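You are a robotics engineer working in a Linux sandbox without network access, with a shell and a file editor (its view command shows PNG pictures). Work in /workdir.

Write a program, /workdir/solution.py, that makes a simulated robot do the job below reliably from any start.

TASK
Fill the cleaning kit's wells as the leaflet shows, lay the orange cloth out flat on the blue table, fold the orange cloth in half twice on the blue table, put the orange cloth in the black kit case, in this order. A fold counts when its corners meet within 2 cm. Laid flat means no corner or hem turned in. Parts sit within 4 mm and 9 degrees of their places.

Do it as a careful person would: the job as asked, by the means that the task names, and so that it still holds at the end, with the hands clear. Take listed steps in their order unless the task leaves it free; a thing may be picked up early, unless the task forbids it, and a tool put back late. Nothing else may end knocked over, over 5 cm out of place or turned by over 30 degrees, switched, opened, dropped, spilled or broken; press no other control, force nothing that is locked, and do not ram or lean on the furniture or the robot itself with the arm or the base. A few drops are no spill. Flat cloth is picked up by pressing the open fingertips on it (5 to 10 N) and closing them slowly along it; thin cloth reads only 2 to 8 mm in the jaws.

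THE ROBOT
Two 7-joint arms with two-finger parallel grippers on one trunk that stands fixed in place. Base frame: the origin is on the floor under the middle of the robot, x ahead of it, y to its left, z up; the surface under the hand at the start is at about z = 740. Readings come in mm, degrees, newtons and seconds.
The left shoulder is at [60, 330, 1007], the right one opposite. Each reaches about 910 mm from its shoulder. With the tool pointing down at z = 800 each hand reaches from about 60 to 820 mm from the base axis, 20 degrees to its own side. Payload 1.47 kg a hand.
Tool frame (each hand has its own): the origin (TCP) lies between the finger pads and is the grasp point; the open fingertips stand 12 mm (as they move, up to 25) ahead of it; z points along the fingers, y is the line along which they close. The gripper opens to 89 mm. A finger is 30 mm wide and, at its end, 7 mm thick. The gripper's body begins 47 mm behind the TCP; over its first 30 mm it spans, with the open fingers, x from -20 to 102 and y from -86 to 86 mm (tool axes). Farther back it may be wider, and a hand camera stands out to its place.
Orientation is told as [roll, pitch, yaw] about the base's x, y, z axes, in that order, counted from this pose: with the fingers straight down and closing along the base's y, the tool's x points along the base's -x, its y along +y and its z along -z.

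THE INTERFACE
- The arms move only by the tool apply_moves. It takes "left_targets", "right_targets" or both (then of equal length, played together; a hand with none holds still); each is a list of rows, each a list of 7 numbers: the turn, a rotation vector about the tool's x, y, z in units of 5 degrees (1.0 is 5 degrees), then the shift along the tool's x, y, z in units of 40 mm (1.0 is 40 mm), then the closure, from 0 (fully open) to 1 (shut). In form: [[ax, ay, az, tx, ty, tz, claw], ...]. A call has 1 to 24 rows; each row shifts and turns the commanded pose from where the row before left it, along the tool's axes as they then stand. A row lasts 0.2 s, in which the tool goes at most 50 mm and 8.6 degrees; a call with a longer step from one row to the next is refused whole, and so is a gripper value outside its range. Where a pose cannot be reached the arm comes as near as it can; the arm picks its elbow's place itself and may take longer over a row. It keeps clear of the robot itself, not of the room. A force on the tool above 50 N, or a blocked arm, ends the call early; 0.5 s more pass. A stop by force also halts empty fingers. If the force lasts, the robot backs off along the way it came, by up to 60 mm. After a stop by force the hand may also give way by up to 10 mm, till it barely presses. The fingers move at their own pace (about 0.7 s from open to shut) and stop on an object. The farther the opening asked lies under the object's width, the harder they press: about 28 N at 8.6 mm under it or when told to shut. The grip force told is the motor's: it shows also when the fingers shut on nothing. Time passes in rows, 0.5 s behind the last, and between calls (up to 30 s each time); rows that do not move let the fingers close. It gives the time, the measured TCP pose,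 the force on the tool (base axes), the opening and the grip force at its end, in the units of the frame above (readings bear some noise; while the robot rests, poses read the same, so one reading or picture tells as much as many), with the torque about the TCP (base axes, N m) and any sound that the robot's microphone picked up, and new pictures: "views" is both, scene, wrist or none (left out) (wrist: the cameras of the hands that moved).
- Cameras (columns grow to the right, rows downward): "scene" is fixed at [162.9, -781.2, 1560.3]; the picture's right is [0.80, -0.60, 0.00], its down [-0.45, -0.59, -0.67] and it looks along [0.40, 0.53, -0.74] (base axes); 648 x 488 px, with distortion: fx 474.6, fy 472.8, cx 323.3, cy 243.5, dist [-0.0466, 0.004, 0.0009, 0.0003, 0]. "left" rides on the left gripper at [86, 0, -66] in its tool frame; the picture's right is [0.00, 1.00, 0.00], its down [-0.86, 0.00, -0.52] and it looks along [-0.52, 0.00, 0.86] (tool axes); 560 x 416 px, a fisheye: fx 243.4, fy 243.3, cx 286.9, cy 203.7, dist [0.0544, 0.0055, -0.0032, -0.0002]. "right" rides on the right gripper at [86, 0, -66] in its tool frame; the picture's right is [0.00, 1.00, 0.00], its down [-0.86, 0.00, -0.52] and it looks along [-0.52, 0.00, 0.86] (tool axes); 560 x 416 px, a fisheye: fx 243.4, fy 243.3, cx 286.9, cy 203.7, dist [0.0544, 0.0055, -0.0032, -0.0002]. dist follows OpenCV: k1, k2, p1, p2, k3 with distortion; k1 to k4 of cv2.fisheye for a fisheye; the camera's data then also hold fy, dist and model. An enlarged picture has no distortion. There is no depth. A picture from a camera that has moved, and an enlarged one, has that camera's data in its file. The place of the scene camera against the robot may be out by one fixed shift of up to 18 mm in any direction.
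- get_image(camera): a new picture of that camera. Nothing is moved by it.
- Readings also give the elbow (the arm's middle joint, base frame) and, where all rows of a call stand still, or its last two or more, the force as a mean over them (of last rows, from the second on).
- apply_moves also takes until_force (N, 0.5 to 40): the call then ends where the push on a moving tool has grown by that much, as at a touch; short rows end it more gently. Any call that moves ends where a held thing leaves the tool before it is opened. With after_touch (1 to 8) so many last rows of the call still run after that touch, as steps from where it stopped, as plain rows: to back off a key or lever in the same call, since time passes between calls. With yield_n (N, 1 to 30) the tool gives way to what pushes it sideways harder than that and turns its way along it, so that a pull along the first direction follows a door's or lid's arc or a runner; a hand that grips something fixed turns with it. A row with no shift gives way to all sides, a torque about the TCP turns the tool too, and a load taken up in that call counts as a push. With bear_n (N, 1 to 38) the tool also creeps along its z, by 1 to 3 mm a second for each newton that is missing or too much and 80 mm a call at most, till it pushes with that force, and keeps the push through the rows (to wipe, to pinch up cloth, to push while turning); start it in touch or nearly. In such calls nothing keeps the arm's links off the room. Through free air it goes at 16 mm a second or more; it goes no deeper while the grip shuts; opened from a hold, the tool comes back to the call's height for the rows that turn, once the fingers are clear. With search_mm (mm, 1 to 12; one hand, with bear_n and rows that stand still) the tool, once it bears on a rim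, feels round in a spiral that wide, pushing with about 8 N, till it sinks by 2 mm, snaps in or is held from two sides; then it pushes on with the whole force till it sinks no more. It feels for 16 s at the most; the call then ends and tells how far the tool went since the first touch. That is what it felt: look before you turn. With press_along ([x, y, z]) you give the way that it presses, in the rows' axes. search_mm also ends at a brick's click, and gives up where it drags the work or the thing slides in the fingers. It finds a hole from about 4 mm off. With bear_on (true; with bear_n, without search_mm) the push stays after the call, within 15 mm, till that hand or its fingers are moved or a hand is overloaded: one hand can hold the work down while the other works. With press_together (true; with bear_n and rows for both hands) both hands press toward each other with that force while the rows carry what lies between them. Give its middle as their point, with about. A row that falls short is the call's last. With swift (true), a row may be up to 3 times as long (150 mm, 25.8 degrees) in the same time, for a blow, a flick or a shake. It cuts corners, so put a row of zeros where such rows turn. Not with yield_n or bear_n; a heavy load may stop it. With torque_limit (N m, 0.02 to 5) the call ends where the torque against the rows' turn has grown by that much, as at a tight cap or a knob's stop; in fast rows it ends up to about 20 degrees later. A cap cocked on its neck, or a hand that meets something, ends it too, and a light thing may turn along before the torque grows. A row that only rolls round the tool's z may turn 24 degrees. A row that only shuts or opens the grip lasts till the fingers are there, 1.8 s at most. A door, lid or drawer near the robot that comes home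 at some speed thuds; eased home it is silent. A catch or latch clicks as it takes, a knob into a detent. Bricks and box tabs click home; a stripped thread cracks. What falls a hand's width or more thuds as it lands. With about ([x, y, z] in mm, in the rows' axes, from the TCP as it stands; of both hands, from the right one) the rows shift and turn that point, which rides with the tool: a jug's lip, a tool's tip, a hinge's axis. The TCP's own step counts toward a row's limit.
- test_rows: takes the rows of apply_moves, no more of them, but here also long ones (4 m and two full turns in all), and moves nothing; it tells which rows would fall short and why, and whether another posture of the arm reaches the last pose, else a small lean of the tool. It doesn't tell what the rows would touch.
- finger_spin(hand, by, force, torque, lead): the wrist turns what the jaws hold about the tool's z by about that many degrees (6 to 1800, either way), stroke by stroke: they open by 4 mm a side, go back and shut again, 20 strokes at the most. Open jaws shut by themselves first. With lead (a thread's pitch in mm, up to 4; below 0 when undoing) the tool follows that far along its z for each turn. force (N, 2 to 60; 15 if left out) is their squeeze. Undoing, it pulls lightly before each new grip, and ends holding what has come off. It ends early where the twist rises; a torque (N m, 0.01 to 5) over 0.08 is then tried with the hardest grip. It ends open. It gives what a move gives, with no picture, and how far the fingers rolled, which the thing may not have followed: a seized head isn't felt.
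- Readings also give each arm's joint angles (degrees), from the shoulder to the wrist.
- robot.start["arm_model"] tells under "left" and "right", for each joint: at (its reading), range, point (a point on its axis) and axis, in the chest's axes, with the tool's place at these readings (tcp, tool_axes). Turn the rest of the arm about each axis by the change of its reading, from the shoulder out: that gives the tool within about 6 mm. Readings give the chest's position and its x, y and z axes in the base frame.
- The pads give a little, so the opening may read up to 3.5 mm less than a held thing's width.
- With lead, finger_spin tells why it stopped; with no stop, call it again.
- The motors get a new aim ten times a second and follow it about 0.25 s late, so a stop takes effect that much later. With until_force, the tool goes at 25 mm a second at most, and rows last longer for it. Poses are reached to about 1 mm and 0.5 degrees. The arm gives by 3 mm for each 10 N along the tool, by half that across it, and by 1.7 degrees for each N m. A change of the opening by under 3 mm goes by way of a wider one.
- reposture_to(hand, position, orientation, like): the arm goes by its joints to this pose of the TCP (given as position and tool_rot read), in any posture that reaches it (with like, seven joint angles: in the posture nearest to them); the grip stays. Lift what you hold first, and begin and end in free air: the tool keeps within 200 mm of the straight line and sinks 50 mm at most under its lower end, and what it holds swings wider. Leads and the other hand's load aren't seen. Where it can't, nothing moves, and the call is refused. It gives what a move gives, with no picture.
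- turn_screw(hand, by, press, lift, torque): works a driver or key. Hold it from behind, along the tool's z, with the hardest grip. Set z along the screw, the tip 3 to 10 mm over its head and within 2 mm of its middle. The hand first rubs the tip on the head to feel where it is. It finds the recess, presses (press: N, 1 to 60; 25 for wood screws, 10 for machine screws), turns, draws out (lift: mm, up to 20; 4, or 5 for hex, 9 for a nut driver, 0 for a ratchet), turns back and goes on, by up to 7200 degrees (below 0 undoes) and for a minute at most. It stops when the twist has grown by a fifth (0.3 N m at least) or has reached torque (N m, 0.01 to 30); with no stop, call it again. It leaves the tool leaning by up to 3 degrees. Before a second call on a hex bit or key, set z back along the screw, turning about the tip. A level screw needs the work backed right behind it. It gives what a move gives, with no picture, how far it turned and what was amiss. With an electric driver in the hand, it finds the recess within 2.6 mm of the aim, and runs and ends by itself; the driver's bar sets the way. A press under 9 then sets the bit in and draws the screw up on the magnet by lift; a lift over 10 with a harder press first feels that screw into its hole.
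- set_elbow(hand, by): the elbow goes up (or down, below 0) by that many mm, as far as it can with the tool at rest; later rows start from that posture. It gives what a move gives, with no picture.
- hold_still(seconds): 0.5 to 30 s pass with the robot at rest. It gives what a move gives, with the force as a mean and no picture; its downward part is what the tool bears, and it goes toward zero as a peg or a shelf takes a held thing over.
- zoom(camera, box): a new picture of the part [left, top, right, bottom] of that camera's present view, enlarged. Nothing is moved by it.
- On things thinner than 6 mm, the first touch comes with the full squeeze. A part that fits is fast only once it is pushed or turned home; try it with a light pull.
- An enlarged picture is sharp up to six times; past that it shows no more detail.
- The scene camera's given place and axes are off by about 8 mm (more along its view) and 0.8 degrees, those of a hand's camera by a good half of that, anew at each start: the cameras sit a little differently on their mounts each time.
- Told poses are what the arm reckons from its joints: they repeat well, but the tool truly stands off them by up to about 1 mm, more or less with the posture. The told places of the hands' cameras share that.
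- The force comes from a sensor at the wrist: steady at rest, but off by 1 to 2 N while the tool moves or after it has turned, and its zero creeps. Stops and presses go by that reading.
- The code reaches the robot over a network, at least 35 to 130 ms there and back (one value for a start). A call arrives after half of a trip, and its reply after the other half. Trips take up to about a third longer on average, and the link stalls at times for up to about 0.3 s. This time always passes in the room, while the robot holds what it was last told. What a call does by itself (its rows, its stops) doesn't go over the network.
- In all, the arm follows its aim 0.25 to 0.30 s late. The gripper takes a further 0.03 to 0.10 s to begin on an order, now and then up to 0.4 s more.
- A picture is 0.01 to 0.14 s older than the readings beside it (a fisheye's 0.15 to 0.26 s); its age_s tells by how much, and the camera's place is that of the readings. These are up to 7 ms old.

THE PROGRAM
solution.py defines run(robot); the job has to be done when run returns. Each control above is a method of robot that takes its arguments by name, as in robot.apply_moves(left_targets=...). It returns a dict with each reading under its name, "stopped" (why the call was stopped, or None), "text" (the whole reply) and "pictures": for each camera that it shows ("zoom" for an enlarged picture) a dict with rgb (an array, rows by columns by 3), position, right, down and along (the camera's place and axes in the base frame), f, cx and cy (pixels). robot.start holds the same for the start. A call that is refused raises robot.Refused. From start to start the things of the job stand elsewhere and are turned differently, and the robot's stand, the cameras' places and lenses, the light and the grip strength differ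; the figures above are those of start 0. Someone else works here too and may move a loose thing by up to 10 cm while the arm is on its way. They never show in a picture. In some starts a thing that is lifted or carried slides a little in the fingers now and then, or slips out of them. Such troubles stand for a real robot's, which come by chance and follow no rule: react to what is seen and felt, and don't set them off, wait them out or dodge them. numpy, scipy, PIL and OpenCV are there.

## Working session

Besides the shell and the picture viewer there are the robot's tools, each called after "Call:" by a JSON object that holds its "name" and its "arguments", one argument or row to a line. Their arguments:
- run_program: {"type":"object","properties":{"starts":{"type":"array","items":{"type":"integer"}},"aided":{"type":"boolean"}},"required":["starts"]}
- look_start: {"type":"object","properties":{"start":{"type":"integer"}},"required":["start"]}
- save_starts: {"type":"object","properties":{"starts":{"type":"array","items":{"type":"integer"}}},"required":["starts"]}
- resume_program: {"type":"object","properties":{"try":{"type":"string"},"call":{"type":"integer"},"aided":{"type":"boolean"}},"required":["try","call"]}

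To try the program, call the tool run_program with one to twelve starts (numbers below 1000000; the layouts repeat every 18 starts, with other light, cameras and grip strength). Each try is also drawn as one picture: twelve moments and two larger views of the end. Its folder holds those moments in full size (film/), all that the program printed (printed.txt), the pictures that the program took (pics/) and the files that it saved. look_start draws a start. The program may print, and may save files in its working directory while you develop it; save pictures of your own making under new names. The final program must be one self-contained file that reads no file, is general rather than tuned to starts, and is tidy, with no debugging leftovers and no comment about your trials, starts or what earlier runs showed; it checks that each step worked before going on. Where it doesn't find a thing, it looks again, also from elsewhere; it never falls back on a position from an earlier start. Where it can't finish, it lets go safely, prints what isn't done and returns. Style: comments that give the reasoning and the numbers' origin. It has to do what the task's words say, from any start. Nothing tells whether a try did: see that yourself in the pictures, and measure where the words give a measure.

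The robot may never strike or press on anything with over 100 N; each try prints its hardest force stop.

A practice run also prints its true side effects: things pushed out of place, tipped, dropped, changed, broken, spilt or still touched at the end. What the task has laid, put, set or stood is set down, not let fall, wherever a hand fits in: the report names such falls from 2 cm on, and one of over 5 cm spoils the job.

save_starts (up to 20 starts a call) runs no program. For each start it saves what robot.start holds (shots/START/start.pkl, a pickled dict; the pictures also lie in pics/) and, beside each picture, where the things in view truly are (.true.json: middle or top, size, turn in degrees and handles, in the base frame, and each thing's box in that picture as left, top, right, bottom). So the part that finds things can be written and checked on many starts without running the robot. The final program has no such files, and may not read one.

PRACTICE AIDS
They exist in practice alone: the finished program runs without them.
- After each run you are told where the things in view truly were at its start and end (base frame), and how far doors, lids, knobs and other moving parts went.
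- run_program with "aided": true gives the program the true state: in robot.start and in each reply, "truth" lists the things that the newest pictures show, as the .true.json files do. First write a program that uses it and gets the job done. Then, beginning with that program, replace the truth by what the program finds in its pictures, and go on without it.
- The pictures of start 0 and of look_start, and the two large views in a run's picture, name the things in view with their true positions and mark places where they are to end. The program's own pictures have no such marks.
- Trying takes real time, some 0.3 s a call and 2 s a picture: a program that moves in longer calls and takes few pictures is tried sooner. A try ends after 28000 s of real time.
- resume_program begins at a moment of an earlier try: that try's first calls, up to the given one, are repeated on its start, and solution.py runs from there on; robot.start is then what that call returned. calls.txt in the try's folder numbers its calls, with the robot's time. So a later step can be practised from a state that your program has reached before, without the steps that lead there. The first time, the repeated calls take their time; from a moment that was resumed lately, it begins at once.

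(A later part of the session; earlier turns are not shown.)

```bash
cd /workdir && cat src/p1_base.py src/p2_eyes.py
```

```text
"""Fill the cleaning kit, lay the orange cloth flat, fold it twice and put it in the case.

Things are found with the two wrist cameras, which are first calibrated on the grain of the
table. A pinch from above creases the cloth for good, and creased corners don't meet. So its
corners are slid out over the table's near edge and taken there, by both faces.

Lengths are in mm, angles in degrees and forces in newtons, in the base frame.
"""
from collections import namedtuple
from contextlib import suppress
from itertools import combinations, permutations

import cv2
import numpy as np
from scipy.ndimage import gaussian_filter1d, map_coordinates
from scipy.optimize import least_squares
from scipy.spatial.transform import Rotation as Rot
from scipy.stats import siegelslopes

HANDS = ('left', 'right')
OTHER = {'left': 'right', 'right': 'left'}
SIDEWAYS = {'left': 1.0, 'right': -1.0}
ABREAST = {'left': 270.0, 'right': 90.0}  # yaws that close along x, with the cameras facing apart

# From the robot's description.
TABLE_Z = 740.0
MAX_GAP = 89.0
DOWN = np.diag([-1.0, 1.0, -1.0])  # the tool's axes at roll = pitch = yaw = 0
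SHOULDER = {'left': np.array([60.0, 330.0, 1007.0]), 'right': np.array([60.0, -330.0, 1007.0])}


class Setback(Exception):
    """A step did not go as planned; the caller looks again or gives up."""


# ---------------------------------------------------------------------------- geometry

def norm(v):
    return np.linalg.norm(v, axis=-1)


def unit(v):
    v = np.asarray(v, float)
    return v / np.maximum(norm(v), 1e-9)[..., None]


def heading(v):
    return float(np.degrees(np.arctan2(v[1], v[0])))


def direction(angle):
    return np.stack([np.cos(np.radians(angle)), np.sin(np.radians(angle))], -1)


def left_of(v):
    return np.stack([-v[..., 1], v[..., 0]], -1)


def cross(a, b):
    return np.sum(left_of(a) * b, -1)


def turned(v, angle):
    return np.asarray(v, float) @ direction(np.array([angle, angle + 90.0]))


def wrap(angle, period=360.0):
    return (angle + period / 2) % period - period / 2


def at(xy, z):
    """The point or points xy at the height z."""
    xy = np.asarray(xy, float)[..., :2]
    return np.concatenate([xy, np.full(xy.shape[:-1] + (1,), z)], -1)


def square(centre, half, z=TABLE_Z):
    """Nine points that span a level square."""
    return at([np.add(centre[:2], (i, j)) for i in (-half, 0, half) for j in (-half, 0, half)], z)


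def pose(point, yaw, lean=(0.0, 0.0)):
    """A tool pose [x, y, z, yaw, lean x, lean y].

    The yaw is not wrapped, so that it also tells how the last joint is wound. The fingers
    close along the heading yaw + 90 and point off the vertical toward the lean.
    """
    return np.array([*point[:3], yaw, *lean], float)


def lean_matrix(lean):
    return Rot.from_rotvec([lean[1], -lean[0], 0.0], degrees=True).as_matrix()


def tool_axes(q):
    return lean_matrix(q[4:]) @ Rot.from_euler('z', q[3], degrees=True).as_matrix() @ DOWN


def tip_length(gap):
    """How far the fingertips stand ahead of the TCP, as measured by touching the table."""
    return float(np.interp(gap, [0, 15, 30, 50, 70, 89], [24.6, 25.2, 25.2, 22.9, 18.8, 12.3]))


def mid_yaw(hand, point):
    """The yaw at which the last joint is in the middle of its range of 175 either way."""
    return 180.0 + heading(point[:2] - SHOULDER[hand][:2])


def closing_along(hand, xy, way):
    """Of the two yaws that close the jaws along that way, the one that winds the wrist less."""
    middle = mid_yaw(hand, xy)
    return middle + wrap(heading(way) + 90 - middle, 180)


def stretch(hand, q):
    """Shoulder to wrist. By the arm model the wrist lies 247 behind the TCP and 76 aside."""
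    z = tool_axes(q)[:, 2]
    v = q[:3] - 247.0 * z - SHOULDER[hand]
    return float(np.hypot(v @ z, norm(v - (v @ z) * z) - 76.0))


def within_reach(hand, q):
    """The pose, leant away from the shoulder till the arm is 25 short of its full 649."""
    q = np.array(q, float)
    for _ in range(45):
        if stretch(hand, q) > 624.0:
            q[4:] += unit(q[:2] - SHOULDER[hand][:2])
    return q


def by_tips(hand, xy, height, yaw, lean=(0.0, 0.0), gap=0.0):
    """The pose within reach that puts the point between the fingertips at that height over xy."""
    tips = at(xy, TABLE_Z + height)
    q = pose(tips, yaw, lean)
    for _ in range(2):
        q = within_reach(hand, q)
        q[:3] = tips - tool_axes(q)[:, 2] * tip_length(gap)
    return q


# -------------------------------------------------------------------------------- arms

class Arms:
    """Moves the hands through poses in the base frame and keeps the newest readings."""

    def __init__(self, robot):
        self.robot = robot
        self.state = dict(robot.hold_still(seconds=0.5))
        self.opening = {hand: self.gap(hand) for hand in HANDS}

    def order(self, control, **arguments):
        try:
            self.state.update(control(**arguments))
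        except self.robot.Refused as refusal:
            raise Setback(refusal) from None

    def gap(self, hand):
        return self.state[hand + '_finger_gap']

    def force(self, hand):
        return np.array(self.state[hand + '_ft_force'], float)

    def tcp(self, hand):
        return np.array(self.state[hand + '_position'], float)

    def tips(self, hand):
        return self.tcp(hand) + self.axes(hand)[:, 2] * tip_length(self.gap(hand))

    def axes(self, hand):
        return Rot.from_euler('xyz', self.state[hand + '_tool_rot'], degrees=True).as_matrix() @ DOWN

    def pose(self, hand):
        """The present pose; the last joint's reading tells which turn the yaw is in."""
        point, axes = self.tcp(hand), self.axes(hand)
        lean = unit(axes[:2, 2]) * np.degrees(np.arccos(np.clip(-axes[2, 2], -1, 1)))
        yaw = heading((lean_matrix(lean).T @ axes @ DOWN)[:, 0])
        last_joint = self.state[hand + '_joint angles'][6]
        wound = mid_yaw(hand, point) + (last_joint if hand == 'left' else -last_joint)
        return pose(point, wound + wrap(yaw - wound), lean)

    def rows(self, paths, step, turn, gaps):
        """Rows of at most `step` mm and `turn` degrees that keep the hands in time."""
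        dense = {hand: [self.pose(hand)] for hand in paths}
        for goals in zip(*(np.atleast_2d(path) for path in paths.values())):
            ways = [within_reach(hand, goal) - dense[hand][-1] for hand, goal in zip(paths, goals)]
            count = max(max(norm(w[:3]) / step, (abs(w[3]) + norm(w[4:])) / turn) for w in ways)
            shares = np.linspace(0, 1, max(int(np.ceil(count)), 1) + 1)[1:]
            for hand, way in zip(paths, ways):
                dense[hand] += list(dense[hand][-1] + np.outer(shares, way))
        rows = {hand: [] for hand in paths}
        for hand, poses in dense.items():
            openings = np.linspace(self.opening[hand], gaps.get(hand, self.opening[hand]), len(poses))
            for a, b, gap in zip(poses, poses[1:], openings[1:]):
                back = tool_axes(a).T
                spin = Rot.from_matrix(back @ tool_axes(b)).as_rotvec(degrees=True)
                rows[hand].append([*spin / 5, *back @ (b[:3] - a[:3]) / 40, self.claw(gap)])
        return rows

    @staticmethod
    def claw(gap):
        return np.clip(1 - gap / MAX_GAP, 0, 1)

    def play(self, rows, **options):
        """Send the rows, 24 to a call. Gives the reason if they were cut short."""
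        for first in range(0, len(next(iter(rows.values()))), 24):
            chunk = {hand: np.array(r[first:first + 24], float) for hand, r in rows.items()}
            targets = {hand + '_targets': r.tolist() for hand, r in chunk.items()}
            self.order(self.robot.apply_moves, **targets, **options)
            self.opening.update({hand: (1 - r[-1, 6]) * MAX_GAP for hand, r in chunk.items()})
            if self.state['stopped']:
                break
        return self.state['stopped']

    def feel(self, paths, step=45.0, turn=8.0, gaps=None, **options):
        """A move that may well be stopped, as by a touch. A row may go 50 mm and 8.6 degrees."""
        return self.play(self.rows(paths, step, turn, gaps or {}), **options)

    def move(self, paths, **options):
        """A move that has to arrive, within the 12 mm that an arm gives under 40 N."""
        goals = {hand: np.atleast_2d(path)[-1] for hand, path in paths.items()}
        empty = all(self.opening[hand] > 1 for hand in paths)
        stopped = self.feel(paths, **options)
        if empty and 'left the tool' in (stopped or ''):  # cloth that was only touched counts as held
            stopped = self.feel(goals, **options)
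        if stopped:
            raise Setback(stopped)
        for hand, goal in goals.items():
            if norm(self.tcp(hand) - goal[:3]) > 12:
                raise Setback(f'the {hand} hand fell short of its goal')

    def shifted(self, hand, xy=(0.0, 0.0), z=0.0):
        return self.pose(hand) + [xy[0], xy[1], z, 0, 0, 0]

    def grip(self, gaps, rows=1, **options):
        """Set the openings with the hands at rest."""
        ramps = {hand: np.linspace(self.opening[hand], gap, rows + 1)[1:] for hand, gap in gaps.items()}
        still = {hand: [[0] * 6 + [self.claw(g)] for g in ramp] for hand, ramp in ramps.items()}
        return self.play(still, **options)

    def bear(self, hands, force):
        """Creep out of free air till the fingers press with that force.

        Gives what to ask for to keep it up: the sensor's zero creeps by up to 3 N.
        """
        def pushes():
            return np.array([-self.axes(hand)[:, 2] @ self.force(hand) for hand in hands])

        free = pushes()
        asked = float(max(force + free.max(), 1))
        for _ in range(4):
            self.grip({hand: self.opening[hand] for hand in hands}, rows=8, bear_n=asked)
            if min(pushes() - free) > 0.7 * force:
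                break
        return asked

    def travel(self, goals, height=TABLE_Z + 135, **options):
        """Up, across and down. At 135 the fingertips pass 20 over the tallest part."""
        paths = {}
        for hand, goal in goals.items():
            paths[hand] = np.array([self.pose(hand), goal, goal])
            paths[hand][:2, 2] = np.maximum(paths[hand][:2, 2], height)
        self.move(paths, **options)

    def set_down(self, hand):
        """Lower whatever the hand still holds till it bears, and let go."""
        if self.opening[hand] < 1 < self.gap(hand):
            self.feel({hand: self.shifted(hand, z=TABLE_Z + 40 - self.tcp(hand)[2])}, step=5, until_force=5)
            self.grip({hand: self.gap(hand) + 30})

    def park(self, hand):
        """Take the hand out of the other one's way and view, and above the leaflet, which stands 265 high."""
        goal = pose([400, SIDEWAYS[hand] * 480 + 100, 1020], ABREAST[hand])
        if norm(self.tcp(hand) - goal[:3]) > 20:
            try:
                self.travel({hand: goal})
            except Setback:
                self.reposture(hand, goal)
            self.straighten(hand)

    def straighten(self, hand):
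        """Over many moves the upper arm rolls, till the elbow hangs down to the table; undo that."""
        if abs(self.state[hand + '_joint angles'][2]) > 30:
            with suppress(Setback):
                self.reposture(hand, self.pose(hand))

    def reposture(self, hand, q, like=None):
        """Go to a pose by the joints; by default in the plain elbow-up posture, which reaches the whole table."""
        sign, middle = -SIDEWAYS[hand], mid_yaw(hand, q)
        like = like or [sign * (middle - 180), -10, 0, 120, 0, 70, sign * float(middle - q[3])]
        angles = Rot.from_matrix(tool_axes(q) @ DOWN).as_euler('xyz', degrees=True)
        self.order(self.robot.reposture_to, hand=hand, position=q[:3].tolist(), orientation=angles.tolist(), like=like)


# ----------------------------------------------------------------------------- cameras

TABLE_RGB = np.array([80.0, 115.0, 175.0])  # pictures are balanced so that the table has this colour
COLOURS = {  # ranges of hue, saturation and value, read off balanced pictures and widened for shade
    'table': ((205, 232), (0.32, 0.75), (0.42, 1.0)),
    'blue': ((205, 250), (0.32, 1.0), (0.35, 1.0)),
    'cap blue': ((223, 250), (0.55, 1.0), (0.35, 1.0)),
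    'green': ((95, 178), (0.35, 1.0), (0.12, 1.0)),
    'amber': ((39.5, 66), (0.50, 1.0), (0.20, 1.0)),
    'orange': ((-25, 60), (0.20, 1.0), (0.10, 1.0)),  # overexposed, it turns a pale yellow
    'white': ((-60, 300), (0.0, 0.25), (0.55, 1.0)),
    'dark': ((-60, 300), (0.0, 0.30), (0.0, 0.52)),
}


def coloured(rgb, name):
    hsv = cv2.cvtColor(cv2.GaussianBlur(rgb, (0, 0), 0.8).astype(np.float32) / 255, cv2.COLOR_RGB2HSV)
    hsv[..., 0] = (hsv[..., 0] + 60) % 360 - 60
    low, high = np.array(COLOURS[name], np.float32).T
    return np.all((hsv >= low) & (hsv <= high), -1)


def disc(radius):
    return cv2.getStructuringElement(cv2.MORPH_ELLIPSE, (2 * radius + 1,) * 2)


def camera_axes(pic):
    return np.array([pic['right'], pic['down'], pic['along']], float)


def project(pic, points):
    x, y, z = np.moveaxis((np.asarray(points, float) - pic['position']) @ camera_axes(pic).T, -1, 0)
    if pic.get('model') == 'fisheye':
        radius = np.maximum(np.hypot(x, y), 1e-9)
        angle = np.arctan2(radius, z)
        scale = angle * np.polyval([*pic['dist'][::-1], 1.0], angle ** 2) / radius
    else:
        scale = 1 / np.maximum(z, 1.0)
    return np.stack([pic['cx'] + pic['f'] * x * scale, pic['cy'] + pic.get('fy', pic['f']) * y * scale], -1)


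def rays(pic, pixels):
    """For enlarged pictures, which have no distortion."""
    return unit(at((np.asarray(pixels) - [pic['cx'], pic['cy']]) / pic['f'], 1.0) @ camera_axes(pic))


def on_plane(pic, pixels, z):
    way = rays(pic, pixels)
    return pic['position'] + way * (z - pic['position'][2]) / way[..., 2:]


def remounted(pic, mount):
    """The picture with its camera shifted (mount[:3]) and turned (mount[3:]) in its own axes."""
    axes = camera_axes(pic)
    right, down, along = Rot.from_rotvec(mount[3:], degrees=True).as_matrix().T @ axes
    return dict(pic, position=pic['position'] + mount[:3] @ axes, right=right, down=down, along=along)


class Grid:
    """A square patch of a level plane; rows run along x and columns along y."""

    def __init__(self, centre, half, cell=1.0):
        self.cell = cell
        self.origin = np.asarray(centre[:2], float) - half
        self.xy = self.point(np.moveaxis(np.indices((int(2 * half / cell) + 1,) * 2), 0, -1))

    def point(self, index):
        return self.origin + np.asarray(index) * self.cell

    def draw(self, pic, z=TABLE_Z, image=None):
        """The picture, or an image made from it, as it falls on the plane at height z."""
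        pixels = project(pic, at(self.xy, z)).clip(-9, 9999).astype(np.float32)
        image = pic['rgb'] if image is None else image.astype(np.float32)
        return cv2.remap(image, pixels, None, cv2.INTER_LINEAR)

    def seen(self, pic, z=TABLE_Z):
        return self.draw(pic, z, np.ones(pic['rgb'].shape[:2])) > 0.99

    def share(self, pic, colour, z=TABLE_Z):
        return self.draw(pic, z, coloured(pic['rgb'], colour))

    def read(self, image, points):
        index = np.moveaxis((np.asarray(points) - self.origin) / self.cell, -1, 0)
        return map_coordinates(image, index, order=1, mode='nearest')


def table_matches(first, second, grid):
    """Pixel pairs at which two pictures show the same patch of the bare table."""
    size, reach = 24, 26  # half a patch, and twice the shift that an ill-mounted camera causes
    bare, grain = [], []
    for pic in (first, second):
        mask = cv2.erode((cv2.blur(grid.share(pic, 'table'), (7, 7)) > 0.5).astype(np.float32), disc(6))
        rgb = np.log(grid.draw(pic) + np.float32(8))
        tint = rgb[..., 0] - rgb[..., 2]  # shows the mottling, but not the arms' shadows
        mean = cv2.GaussianBlur(tint * mask, (0, 0), 8) / (cv2.GaussianBlur(mask, (0, 0), 8) + 1e-6)
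        grain.append((cv2.GaussianBlur(tint, (0, 0), 1) - mean) * mask)
        bare.append(mask)
    edge, pairs = size + reach, []
    for i in range(edge, len(grid.xy) - edge, size):
        for j in range(edge, len(grid.xy) - edge, size):
            patch = np.s_[i - size:i + size + 1, j - size:j + size + 1]
            if min(mask[patch].mean() for mask in bare) < 0.97:
                continue
            around = grain[1][i - edge:i + edge + 1, j - edge:j + edge + 1]
            score = cv2.matchTemplate(around, grain[0][patch], cv2.TM_CCOEFF_NORMED)
            _, best, _, (col, row) = cv2.minMaxLoc(score)
            if best > 0.5 and 0 < min(row, col) and max(row, col) < 2 * reach:
                before, _, after = np.array([score[row - 1:row + 2, col], score[row, col - 1:col + 2]]).T
                peak = (row, col) + 0.5 * (after - before) / (2 * best - before - after + 1e-9)
                places = at(grid.point([(i, j), peak - reach + (i, j)]), TABLE_Z)
                pairs.append([project(first, places[0]), project(second, places[1])])
    return np.array(pairs).reshape(-1, 2, 2)


def mismatch(first, second, pairs):
    """How far apart the pairs fall on the table, scaled so that lower cameras gain nothing."""
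    gaps = on_plane(first, pairs[:, 0], TABLE_Z) - on_plane(second, pairs[:, 1], TABLE_Z)
    return gaps[:, :2].ravel() * 900 / (first['position'][2] + second['position'][2] - 2 * TABLE_Z)


def robust_fit(misfit, start):
    """Least squares for misfits of about half a millimetre, with false matches among them."""
    rough = least_squares(misfit, start, loss='soft_l1', f_scale=0.5).x
    return least_squares(misfit, rough, loss='cauchy', f_scale=0.7).x


class Eyes:
    """Takes enlarged wrist pictures, corrected for the camera's mount and colour cast."""

    def __init__(self, arms):
        self.arms = arms
        self.mount = {hand: np.zeros(6) for hand in HANDS}
        self.gain = {hand: np.ones(3) for hand in HANDS}
        self.lens = {'scene': arms.robot.get_image(camera='scene')['pictures']['scene']}  # a hand's in its tool frame
        for hand in HANDS:
            pic, axes = arms.robot.get_image(camera=hand)['pictures'][hand], arms.axes(hand)
            right, down, along = camera_axes(pic) @ axes
            place = (pic['position'] - arms.tcp(hand)) @ axes
            self.lens[hand] = dict(pic, position=place, right=right, down=down, along=along)

    def zoom(self, camera, points):
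        """A raw picture that just holds these points."""
        lens = self.lens[camera]
        if camera in HANDS:
            points = (points - self.arms.tcp(camera)) @ self.arms.axes(camera)
        pixels = project(lens, points)
        size = np.array(lens['rgb'].shape[1::-1])
        low = np.clip(pixels.min(0), 0, size - 20)
        box = [int(v) for v in (*low, *np.clip(pixels.max(0), low + 20, size))]
        return self.arms.robot.zoom(camera=camera, box=box)['pictures']['zoom']

    def shot(self, hand, points):
        return self.corrected(hand, self.zoom(hand, points))

    def corrected(self, hand, pic):
        rgb = np.clip(pic['rgb'] * self.gain[hand], 0, 255).astype(np.uint8)
        return remounted(dict(pic, rgb=rgb), self.mount[hand])

    def over(self, hand, xy, height, yaw=180.0, tilt=13.0):
        """The pose that puts the camera at that height over xy.

        The fingers hide the lower part of the view; a tilt of 13 centres the rest on xy.
        """
        q = pose(at(xy, TABLE_Z + height), yaw, -tilt * direction(yaw))
        q[:3] -= tool_axes(q) @ self.lens[hand]['position']
        return q

    def stations(self, hand, xy, height, spread):
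        """Three poses in a triangle over xy, so that height shows as parallax in any direction."""
        apex = -1.4 if xy[0] > 450 else 1.4  # on the side where the arm has room
        poses = [self.over(hand, xy + spread * np.array([ahead, aside]), height, tilt=13 - 10 * ahead)
                 for ahead, aside in ((0, -1), (apex, 0), (0, 1))]
        return poses if self.arms.tcp(hand)[1] < xy[1] else poses[::-1]

    def views(self, hand, xy, half, height=450.0):
        """Three pictures of the square round xy, each from some 15 degrees off the vertical."""
        pics = []
        for q in self.stations(hand, np.asarray(xy[:2], float), height, 0.27 * height):
            with suppress(Setback):  # a picture from as far as the hand got will do
                self.arms.travel({hand: q}, gaps={hand: MAX_GAP})
            if not pics:
                self.arms.straighten(hand)
            pics.append(self.shot(hand, square(xy, half)))
        return pics

    def calibrate(self):
        """Find the mount errors that make four views of the table agree. Gives the views."""
        # Each hand looks at the middle of its own reach, far enough apart to move at the same time.
        centre = {'left': np.array([520.0, 260.0]), 'right': np.array([540.0, -200.0])}
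        pics = {hand: [] for hand in HANDS}
        for aside, turn, height in ((0, -90, 450), (-120, 0, 450), (120, 0, 450), (0, 90, 340)):
            goals = {hand: self.over(hand, centre[hand] + (0, aside), height, 180 + sign * turn)
                     for hand, sign in zip(HANDS, (1, -1))}
            if not pics['left']:
                for hand in HANDS:
                    self.arms.reposture(hand, goals[hand])
            self.arms.move(goals, gaps=dict.fromkeys(HANDS, MAX_GAP))
            for hand in HANDS:
                pics[hand].append(self.zoom(hand, square(centre[hand], 0.7 * height)))
        for hand in HANDS:
            table = np.concatenate([pic['rgb'][coloured(pic['rgb'], 'table')] for pic in pics[hand]])
            if len(table) < 10000:
                raise Setback('the blue table is not in view')
            self.gain[hand] = TABLE_RGB / np.median(table, 0)
            self.mount[hand] = self.best_mount(pics[hand], Grid(centre[hand], 280))
        return {hand: [self.corrected(hand, pic) for pic in pics[hand]] for hand in HANDS}

    @staticmethod
    def best_mount(pics, grid):
        matches = [(a, b, table_matches(a, b, grid)) for a, b in combinations(pics, 2)]

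        def misfit(mount):
            gaps = [mismatch(remounted(a, mount), remounted(b, mount), pairs) for a, b, pairs in matches]
            # The mounts are said to be off by some 5 mm and half a degree.
            return np.concatenate(gaps + [mount / [10, 10, 10, 1, 1, 1]])

        return robust_fit(misfit, np.zeros(6))
```

```bash
cd /workdir && sed -n 1,330p src/p3_kit.py
```

```text
# --------------------------------------------------------------------------------- kit

# The kit's sizes were triangulated from wrist pictures. The case's frame has its origin in
# the middle of the case and its first axis pointing from the tray to the wells.
CASE_HALF = np.array([140.0, 102.0])
TRAY_MIDDLE, TRAY_HALF = np.array([-36.0, 0.0]), 97.0
INSERT_MIDDLE, INSERT_HALF = np.array([100.5, 0.0]), np.array([38.0, 100.0])
FLOOR_Z, INSERT_Z = TABLE_Z + 4, TABLE_Z + 28

Part = namedtuple('Part', [
    'name', 'round', 'half', 'height',  # half is that of its footprint
    'grip',  # the TCP's height over its foot, which keeps the fingertips above the insert
    'well',  # in the case's frame
    'mark', 'mark_area',  # the colour that tells it from afar, and that patch's least and greatest area
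    'mark_height',  # which the mark stays under in the well, but not when standing on the insert
    'body', 'top', 'top_area', 'top_rgb'])  # the colours of its body and of the patch on its top
PARTS = (  # in the leaflet's order
    Part('solvent bottle', True, (17, 17), 87, 61, (102, 62), 'cap blue', (70, 600), 100,
         'white', 'blue', 250, (30, 60, 180)),
    Part('swab tube', True, (11.5, 11.5), 82, 63, (102, 2), 'amber', (110, 1900), 70,
         'amber', 'dark', 410, (25, 25, 30)),
    Part('reel cleaner', False, (28, 14), 72, 62, (102, -60), 'green', (800, 6000), 70,
         'green', 'white', 270, (160, 160, 160)),
)


def outline(middle, half, is_round=False, degrees=12):
    """Points 4 mm apart round a rectangle or so many degrees round a circle, and the outward normals there."""
    if is_round:
        normals = direction(np.arange(0, 360, degrees))
        return middle + normals * half[0], normals
    points, normals = [], []
    for normal in direction(np.arange(0, 360, 90)):
        length = abs(left_of(normal)) @ half - 4
        for along in np.arange(-length, length + 1, 4):
            points.append(middle + normal * half + along * left_of(normal))
            normals.append(normal)
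    return np.array(points), np.array(normals)


class Case(namedtuple('Case', 'xy yaw')):
    def point(self, local):
        return self.xy + turned(local, self.yaw)

    def distance(self, points):
        """How far the points lie outside the case."""
        return norm(np.maximum(abs(turned(points - self.xy, -self.yaw)) - CASE_HALF, 0))

    def on_insert(self, points, margin=0.0):
        return np.all(abs(turned(points - self.xy, -self.yaw) - INSERT_MIDDLE) < INSERT_HALF + margin, -1)

    def fitted(self, pics, reach, only=None):
        """Fit the pale insert's edges, or with the yaw kept the rim of one part's well only."""
        rims = [outline(np.array(p.well), np.add(p.half, 0.6), p.round) for p in ([only] if only else PARTS)]
        edges = [(p, -n) for p, n in rims] + ([] if only else [outline(INSERT_MIDDLE, INSERT_HALF)])
        local, darkward = (np.concatenate(e) for e in zip(*edges))
        case = self
        for span in (reach, reach / 2, 2.5):
            steps = np.arange(-span, span, 0.25)
            points, normals = case.point(local), turned(darkward, case.yaw)
            lines = at(points[:, None] + steps[:, None] * normals[:, None], INSERT_Z)
            pale = np.concatenate([map_coordinates(pic['rgb'].min(2).astype(float),
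                                                   project(pic, lines).T[::-1], order=1, mode='nearest').T
                                   for pic in pics])
            drop = -gaussian_filter1d(pale, 2, order=1) / 0.25
            clear = drop.max(1) > 10  # grey levels per mm; the grain makes less than half of that
            if clear.mean() < 0.3:
                return None
            lever = np.radians(np.sum(left_of(points - case.xy) * normals, 1)) * (only is None)
            effect = np.tile(np.column_stack([normals, lever]), (len(pics), 1))[clear]
            found = steps[drop.argmax(1)][clear]
            change = robust_fit(lambda c: np.append(effect @ c - found, 0.01 * c), np.zeros(3))
            case = Case(case.xy + change[:2], case.yaw + change[2])
        return case if np.sum(abs(effect @ change - found) < 1.5) > 0.35 * len(clear) else None


def find_case(pics, centre):
    """Match a dark tray beside a pale insert, with table all round, at every place and yaw."""
    grid = Grid(centre, 400, 4.0)
    seen = np.maximum(sum(grid.seen(pic, INSERT_Z).astype(np.float32) for pic in pics), 1)
    shares = [sum(grid.share(pic, colour, INSERT_Z) for pic in pics) / seen
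              for colour in ('dark', 'white', 'table')]
    best, case = 0.2, None
    for yaw in range(0, 360, 5):
        local = turned(Grid((0, 0), 200, grid.cell).xy, -yaw)
        outside = np.max(abs(local) - CASE_HALF, -1)
        zones = (np.all(abs(local - TRAY_MIDDLE) < TRAY_HALF, -1),
                 np.all(abs(local - INSERT_MIDDLE) < INSERT_HALF, -1), (outside > 4) & (outside < 24))
        score = np.prod([cv2.filter2D(share, -1, zone / zone.sum(), borderType=cv2.BORDER_CONSTANT)
                         for share, zone in zip(shares, zones)], 0)
        if score.max() > best:
            best, case = score.max(), Case(grid.xy.reshape(-1, 2)[score.argmax()], yaw)
    return case and case.fitted(pics, 14)


def find_mark(pics, part):
    """Triangulate the part's mark. The drawings on the leaflet are too small to pass for it."""
    sightings = []
    for number, pic in enumerate(pics):
        mask = cv2.morphologyEx(coloured(pic['rgb'], part.mark).astype(np.uint8), cv2.MORPH_OPEN, disc(1))
        _, _, stats, middles = cv2.connectedComponentsWithStats(cv2.morphologyEx(mask, cv2.MORPH_CLOSE, disc(5)))
        for label in np.argsort(-stats[1:, cv2.CC_STAT_AREA])[:6] + 1:
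            way = rays(pic, middles[label])
            solid_angle = stats[label, cv2.CC_STAT_AREA] * (way @ pic['along']) ** 3 / pic['f'] ** 2
            sightings.append((number, pic['position'], np.eye(3) - np.outer(way, way), solid_angle))
    best, mark = 0.0, None
    for group in (*combinations(sightings, 2), *combinations(sightings, 3)):
        numbers, origins, across, solid_angles = (np.array(column) for column in zip(*group))
        if len(set(numbers)) < len(group):
            continue
        point = np.linalg.lstsq(across.sum(0), np.einsum('nij,nj->i', across, origins), rcond=None)[0]
        miss = norm(np.einsum('nij,nj->ni', across, point - origins)).max()
        areas = solid_angles * norm(point - origins) ** 2
        fits = (miss < 10 and -5 < point[2] - TABLE_Z < 125 and areas.min() > 0.2 * part.mark_area[0]
                and part.mark_area[0] < areas.max() < part.mark_area[1])
        score = np.sqrt(areas).sum() * (1 - miss / 30)
        if fits and score > best:
            best, mark = score, point
    return mark


def patch_near(grid, mask, xy, area):
    """The middle, heading and width of the nearest patch of about that area, if there is one."""
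    count, labels, stats, _ = cv2.connectedComponentsWithStats(mask.astype(np.uint8))
    patches = [grid.xy[labels == label] for label in range(1, count)
               if 0.55 < stats[label, cv2.CC_STAT_AREA] * grid.cell ** 2 / area < 2.2]
    if not patches:
        return None
    points = min(patches, key=lambda p: norm(p.mean(0) - xy))
    spreads, ways = np.linalg.eigh(np.cov(points.T))
    return points.mean(0), heading(ways[:, 1]), np.sqrt(12 * spreads[0])


def label_heading(pics, part, foot, long_side):
    """The heading that a standing part's label faces, from pictures all round it.

    On all three parts the print crosses the heights from 35 to 60, where the bare body is plain.
    """
    def columns(pic, points):
        pixels = project(pic, [at(points, foot[2] + height) for height in range(35, 60)])
        return np.log(cv2.remap(pic['rgb'], pixels.astype(np.float32), None, cv2.INTER_LINEAR) + 20.0)

    def axis(pic):
        """Midway between a round part's edges: 1 mm aside would turn the tube's label by 5 degrees."""
        across = left_of(unit((pic['position'] - foot)[:2]))
        trials = foot[:2] + np.outer(np.arange(-4, 4, 0.2), across)
        edges = [np.subtract(*(columns(pic, trials + (side * part.half[0] + step) * across) for step in (-1, 1)))
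                 for side in (-1, 1)]
        return trials[norm(np.array(edges)).sum((0, 1)).argmax()] if part.round else foot[:2]

    ring, normals = (turned(v, long_side) for v in outline(0, np.array(part.half), part.round, 2))
    contrasts = [np.ptp(gaussian_filter1d(columns(pic, axis(pic) + ring)[..., 0], 1, axis=0), axis=0) for pic in pics]
    squarest = np.argmax([normals @ unit((pic['position'] - foot)[:2]) for pic in pics], 0)
    printed = np.choose(squarest, contrasts).clip(0, 0.7)  # print halves the red at the least, shading far less
    headings = np.arange(360) if part.round else long_side + np.array([-90, 90])
    labels = np.clip(direction(headings) @ normals.T, 0.17, 0.5)  # a label ends 70 degrees aside: between 60 and 80
    return headings[np.argmax(labels @ printed)]


class Table:
    """Where the table top is free: places that some picture shows bare or under the cloth."""

    def __init__(self, pics):
        self.grid = Grid((550, 50), 640, 4.0)
        self.free = np.zeros(self.grid.xy.shape[:2], bool)
        self.add(pics)

    def add(self, pics):
        for pic in pics:
            self.free |= self.grid.share(pic, 'table') + self.grid.share(pic, 'orange') > 0.5

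    def clearance(self, case):
        """A map of the distance to the table's edge and the leaflet; case and parts don't count."""
        free = (self.free | (case.distance(self.grid.xy) < 20)).astype(np.uint8)
        free = cv2.morphologyEx(cv2.medianBlur(free, 5), cv2.MORPH_CLOSE, disc(10))
        return cv2.distanceTransform(free, cv2.DIST_L2, 5) * self.grid.cell


class Kit:
    """Stands the three parts in their wells with the right hand."""
    HAND = 'right'
    CARRY_Z = TABLE_Z + 118  # a part's foot clears the seated bottle even after sliding 25 in the fingers
    SEARCH = np.array([(560, -180), (520, -360), (560, 20), (660, -220)], float)  # covers its reach

    def __init__(self, arms, eyes, table):
        self.arms, self.eyes, self.table = arms, eyes, table
        self.case, self.marks, self.inserted = None, {}, set()

    def survey(self):
        """Find the case and the parts afresh, since any of them may have been moved."""
        pics, case, self.marks = [], None, {}
        for centre in self.SEARCH:
            pics = pics[-2:] + self.eyes.views(self.HAND, centre, 330)
            self.table.add(pics[-3:])
            case = case or find_case(pics[-3:], centre)
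            for part in PARTS:
                mark = None if part in self.marks else find_mark(pics, part)
                if mark is not None:
                    self.marks[part] = mark
            if case and len(self.marks) == len(PARTS):
                break
        if not case:
            raise Setback('the kit case is not to be seen')
        self.case = case

    def seated(self, part):
        """Whether it is still in its well. The wells lie 60 apart, and a mark is triangulated to about 8."""
        mark = self.marks.get(part)
        return (part in self.inserted and mark is not None and norm(mark[:2] - self.case.point(part.well)) < 13
                and mark[2] < TABLE_Z + part.mark_height)

    def fill(self):
        """Survey, seat the first part that is missing, and so on: four goes for each part."""
        self.arms.park(OTHER[self.HAND])
        for _ in range(12):
            self.survey()
            missing = [part for part in PARTS if not self.seated(part)]
            found = [part for part in missing if part in self.marks]
            if not found:
                break
            self.inserted.discard(found[0])
            try:
                self.insert(found[0], *self.pick(found[0]))
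            except Setback as setback:
                print(f'{found[0].name}: {setback}')
                with suppress(Setback):  # it may slip on the way back too
                    self.put_back(found[0])
        if missing:
            raise Setback('not in its well: ' + ', '.join(part.name for part in missing))

    def top(self, part, xy, foot):
        """The patch on top of the standing part. From straight above, an error of height doesn't shift it."""
        self.arms.travel({self.HAND: self.eyes.over(self.HAND, xy, foot - TABLE_Z + 225, tilt=0)})
        z = foot + part.height
        pic, grid = self.eyes.shot(self.HAND, square(xy, 45, z)), Grid(xy, 45, 0.3)
        mask = cv2.morphologyEx(grid.share(pic, part.top, z), cv2.MORPH_OPEN, disc(8)) > 0.5
        return patch_near(grid, mask, xy, part.top_area)

    def flank(self, part, xy):
        """The body of a part that has fallen over; the closing bridges its label."""
        z = self.foot(xy) + part.half[1]
        pic, grid = self.eyes.shot(self.HAND, square(xy, 95, z)), Grid(xy, 95)
        mask = grid.share(pic, part.body, z) * ~self.case.on_insert(grid.xy, 8)
        mask = cv2.morphologyEx(cv2.morphologyEx(mask, cv2.MORPH_OPEN, disc(2)), cv2.MORPH_CLOSE, disc(14))
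        return patch_near(grid, mask > 0.5, xy, 65 * sum(part.half))

    def stand_up(self, part, xy, axis, seen_width):
        """Take a part that has fallen over across its body and stand it in the empty tray."""
        arms, hand = self.arms, self.HAND
        width = min(2 * np.array(part.half), key=lambda w: abs(w - seen_width))
        floor = self.foot(xy) - TABLE_Z

        def facing(way):
            middle = mid_yaw(hand, xy)
            return middle + np.clip(wrap(heading(way) - middle), -165, 165)

        def unlike_top(way):
            with suppress(Setback):
                arms.travel({hand: self.eyes.over(hand, xy + 150 * way, 225, facing(-way), tilt=0)})
            z = TABLE_Z + floor + sum(part.half) - width / 2
            rgb = Grid(xy + 40 * way, 10).draw(self.eyes.shot(hand, square(xy, 60, z)), z)
            return np.percentile(norm(rgb - np.array(part.top_rgb)), 10)

        footward = -min((direction(axis), -direction(axis)), key=unlike_top)
        # The camera has to be on the top's side. Where it has no room, the part is first laid in the tray as it is.
        sense = max((1, -1), key=lambda s: self.room(part, xy, facing(s * footward), width + 16, 130))
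        # The camera lets the hand lean 15 toward the top here, which leaves 75 for setting down.
        # The body's middle is 35 from the foot, so the fingers hold it at a height of 47.
        yaw = facing(sense * footward)
        grip = by_tips(hand, xy - 12 * footward, floor + 7, yaw, 15 * (sense > 0) * footward, width)
        arms.travel({hand: grip + [0, 0, 60, 0, 0, 0]}, gaps={hand: width + 16})
        arms.move({hand: grip}, step=10, until_force=6)
        self.close_on(width)
        lean, tray = grip[4:] @ footward, self.case.point(TRAY_MIDDLE)
        pitch, heights = (min(90 - lean, 80), (170, 68, 40)) if sense > 0 else (lean, (170, 35, 5))
        down = [by_tips(hand, tray, height, 120, -pitch * direction(120), width) for height in heights]
        arms.move({hand: [arms.shifted(hand, z=130), by_tips(hand, tray, 170, 120), *down[:2]]}, step=25)
        arms.feel({hand: down[2]}, step=3, until_force=3)
        arms.grip({hand: width + 22}, rows=4)
        arms.move({hand: arms.shifted(hand, z=120)}, step=20)
        arms.move({hand: by_tips(hand, tray, 200, 120)})

    def close_on(self, width):
        """The pads give, so the opening may read up to 3.5 under the width."""
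        self.arms.grip({self.HAND: 0})
        if abs(self.arms.gap(self.HAND) - width + 1) > 5:
            self.arms.grip({self.HAND: width + 18})
            raise Setback('the fingers did not close on it')

    def close_up(self, part, xy):
        return self.eyes.shot(self.HAND, np.vstack([square(xy, 45, self.foot(xy) + z) for z in (0, part.height)]))

    def still_there(self, part, xy):
        """Whether the part's colour shows where it should, and hardly anywhere else near by."""
        pic, ring = self.close_up(part, xy), outline(xy, [norm(part.half)], True)[0]
        rings = np.vstack([at(ring, self.foot(xy) + z) for z in (0, part.height)])
        hull, mask = cv2.convexHull(project(pic, rings).astype(np.int32)), coloured(pic['rgb'], part.mark)
        inside = cv2.fillConvexPoly(np.zeros(mask.shape, np.uint8), hull, 1) & mask
        return inside.mean() > max(0.003, 0.7 * mask.mean())

    def foot(self, xy):
        """The height of what a part at xy stands on."""
        if self.case.distance(xy) > 0:
            return TABLE_Z
        return INSERT_Z if self.case.on_insert(xy) else FLOOR_Z

    def room(self, part, xy, yaw, gap, camera=102):
        """How much room the hand has there, counted up to 20 mm."""
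        # In the hand's own plan: the knuckles stand 30 outside the pads, the camera 102 to one side.
        knuckles = xy + turned(outline(np.zeros(2), np.array([15, gap / 2 + 30]))[0], yaw)
        body = xy + turned([(-camera, 20), (-camera, -20), (45, 0)], yaw)
        room = self.table.grid.read(self.table.clearance(self.case), np.vstack([knuckles, body])).min()
        for other, mark in self.marks.items():
            if other != part:
                room = min(room, norm(knuckles - mark[:2]).min() - other.half[0])
        return min(room, 20.0)

    def locate(self, part):
        """Where the part stands, and the heading of its long side."""
        arms, hand = self.arms, self.HAND
        xy = self.marks[part][:2]
        for _ in range(3):
            top = self.top(part, xy, self.foot(xy))
            if not top:
                break
            if norm(top[0] - xy) < 6:
                return top[:2]
            xy = top[0]
```

```bash
cd /workdir && sed -n 330,700p src/p3_kit.py; cat src/p5_run.py
```

```text
            xy = top[0]
        flank = self.flank(part, xy)
        if flank:
            self.stand_up(part, *flank)
            raise Setback('it had fallen over')
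        if part.top != 'dark' or self.foot(xy) != FLOOR_Z:
            raise Setback('it is no longer where it was seen')
        for yaw in (180, 90):  # a dark cap doesn't show in the tray, so the fingers make up the survey's error of 8
            arms.travel({hand: pose(at(xy, FLOOR_Z + part.height + 38), yaw)}, gaps={hand: 2 * part.half[0] + 26})
            arms.move({hand: pose(at(xy, FLOOR_Z + part.grip - 15), yaw)}, step=10, until_force=6)
            arms.grip({hand: 2 * part.half[0] - 3}, rows=8)
            self.let_go()
        return xy, 0.0

    def find_label(self, part, xy, long_side):
        """Turning the hand over the part takes the camera round it."""
        foot, pics = self.foot(xy), []
        for turn in (135, 45, -45, -135):
            self.arms.travel({self.HAND: pose(at(xy, foot + 135), mid_yaw(self.HAND, xy) + turn)})
            pics.append(self.close_up(part, xy))
        return label_heading(pics, part, at(xy, foot), long_side)

    def yaw_in_well(self, part, twist):
        """The leaflet shows all labels toward the case's front, which is the end with the slot."""
        middle = mid_yaw(self.HAND, self.case.point(part.well))
        return middle + wrap(self.case.yaw - 90 + twist - middle)

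    def pick(self, part):
        """Lift the part. Gives the hand's yaw against the part's label, and its pitch."""
        arms, hand = self.arms, self.HAND
        xy, long_side = self.locate(part)
        foot, label, middle = self.foot(xy), self.find_label(part, xy, long_side), mid_yaw(hand, xy)
        # Each grip is a yaw and the width that it closes on; the jaws open 9 mm wider a side.
        if part.round:
            grips = [(middle + turn, 2 * part.half[0]) for turn in range(-150, 151, 15)]
        else:
            grips = [(middle + wrap(label + 90 * n - middle), 2 * part.half[n % 2]) for n in range(4)]

        def merit(yaw, width):
            """Room counts most, unless the wrist comes near its stop here or at the well."""
            at_well = self.yaw_in_well(part, yaw - label) - mid_yaw(hand, self.case.point(part.well))
            wound = max(abs(yaw - middle), abs(at_well))
            return self.room(part, xy, yaw, width + 18) - width / 8 - wound / 40 - 3 * max(wound - 150, 0)

        yaw, width = max(grips, key=lambda grip: merit(*grip))
        arms.travel({hand: pose(at(xy, foot + part.height + 38), yaw)}, gaps={hand: width + 18})
        if not self.still_there(part, xy):
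            raise Setback('it was moved')
        arms.move({hand: pose(at(xy, foot + part.grip), yaw)}, step=10, until_force=6)
        self.close_on(width)
        pitch = arms.pose(hand)[4:] @ direction(yaw)  # far out the hand leans; the pads undo only the sideways part
        arms.move({hand: arms.shifted(hand, z=self.CARRY_Z - foot)}, step=25)
        return yaw - label, pitch

    def insert(self, part, twist, pitch):
        """The wells leave under 1 mm of play, so the rim is measured from right above and then felt for."""
        arms, hand = self.arms, self.HAND
        for _ in range(3):
            well = self.case.point(part.well)
            above = self.eyes.over(hand, well, 0, self.yaw_in_well(part, twist), tilt=0)
            above[2] = self.CARRY_Z + part.grip
            arms.move({hand: above}, step=22)
            pic = self.eyes.shot(hand, square(well, 110, INSERT_Z))
            case = self.case.fitted([pic], 10)
            case = case and case.fitted([pic], 3, only=part)
            if not case:
                raise Setback('the case is no longer where it was seen')
            self.case = case
            if norm(case.point(part.well) - well) < 6:
                break
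        yaw = self.yaw_in_well(part, twist)
        high, low, home = (pose(at(self.case.point(part.well), z + part.grip), yaw, pitch * direction(yaw))
                           for z in (self.CARRY_Z, INSERT_Z + 30, FLOOR_Z - 12))
        arms.move({hand: [high, low]}, step=25)
        creep = np.clip(arms.force(hand)[2], -3, 3)
        arms.feel({hand: home}, step=3, until_force=4)
        inside = max(INSERT_Z + part.grip - 5, arms.tcp(hand)[2] - 10)  # it may have slid down in the fingers
        arms.grip({hand: 0}, rows=12, bear_n=7 + creep)
        if arms.force(hand)[2] < 4 + creep:  # it has only now slipped off the rim
            arms.feel({hand: arms.shifted(hand, z=home[2] - arms.tcp(hand)[2])}, step=3, until_force=5)
        if arms.tcp(hand)[2] > inside:
            felt = arms.grip({hand: 0}, rows=4, bear_n=8, search_mm=5)
            if arms.tcp(hand)[2] > inside and 'held from two sides' not in (felt or ''):
                raise Setback('it did not go into its well')
        self.let_go()
        top = self.top(part, well, FLOOR_Z)
        if not top or norm(top[0] - self.case.point(part.well)) > 6:  # a tilt of 5 degrees
            raise Setback('it does not stand straight in its well')
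        self.inserted.add(part)

    def let_go(self):
        """Open by 7 a side only, for the neighbouring parts."""
        self.arms.grip({self.HAND: self.arms.gap(self.HAND) + 14})
        self.arms.move({self.HAND: self.arms.shifted(self.HAND, z=70)}, step=20)

    def put_back(self, part):
        """After a setback, stand what the hand still holds where it came from."""
        arms, hand = self.arms, self.HAND
        if arms.opening[hand] < 1 and arms.gap(hand) > 10:
            xy, yaw = self.marks[part][:2], arms.pose(hand)[3]
            z = self.foot(xy) + part.grip
            arms.travel({hand: pose(at(xy, z + 25), yaw)}, height=self.CARRY_Z + part.grip, step=30)
            arms.feel({hand: pose(at(xy, z - 10), yaw)}, step=3, until_force=4)
            self.let_go()


# --------------------------------------------------------------------------------- the job

def do_job(arms, to_do):
    """Works through the list and strikes off what is done."""
    eyes = Eyes(arms)
    pics = eyes.calibrate()
    table = Table(pics['left'] + pics['right'])
    kit = Kit(arms, eyes, table)
    kit.fill()
    del to_do[0]
    sightings = [found[0] for found in (cloth_in(pic, table.grid) for pic in pics['left']) if found]
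    cloth = Cloth(arms, eyes, table, kit.case, np.mean(sightings, 0) if sightings else None)
    cloth_steps = to_do[:]
    # A fold that fails its check is shaken out and made anew. That adds creases, so each time
    # the check gives up 1 mm of its margin.
    for attempt in range(5):
        to_do[:] = cloth_steps
        shape = cloth.lay_flat(folded=attempt > 0)
        del to_do[0]
        try:
            shape = cloth.fold(cloth.fold(shape, NEAR, slack=attempt), RIGHT, slack=attempt)
            del to_do[0]
            kit.fill()  # finds the case again and checks the wells
            cloth.case = kit.case
            cloth.stow(shape)
            del to_do[0]
            return
        except Setback as setback:
            print(f'{to_do[0]}: {setback}')
            cloth.drop()


def run(robot):
    to_do = ["filling the kit's wells", 'laying the cloth flat', 'folding the cloth', 'putting the cloth in the case']
    arms = Arms(robot)
    try:
        do_job(arms, to_do)
    except Exception as reason:  # whatever it is, the hands have to let go and come clear
        print(f'giving up: {reason}')
    for hand in HANDS:
        with suppress(Setback):
            arms.set_down(hand)
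            arms.park(hand)
    print('not done: ' + '; '.join(to_do) if to_do else 'all done')
```

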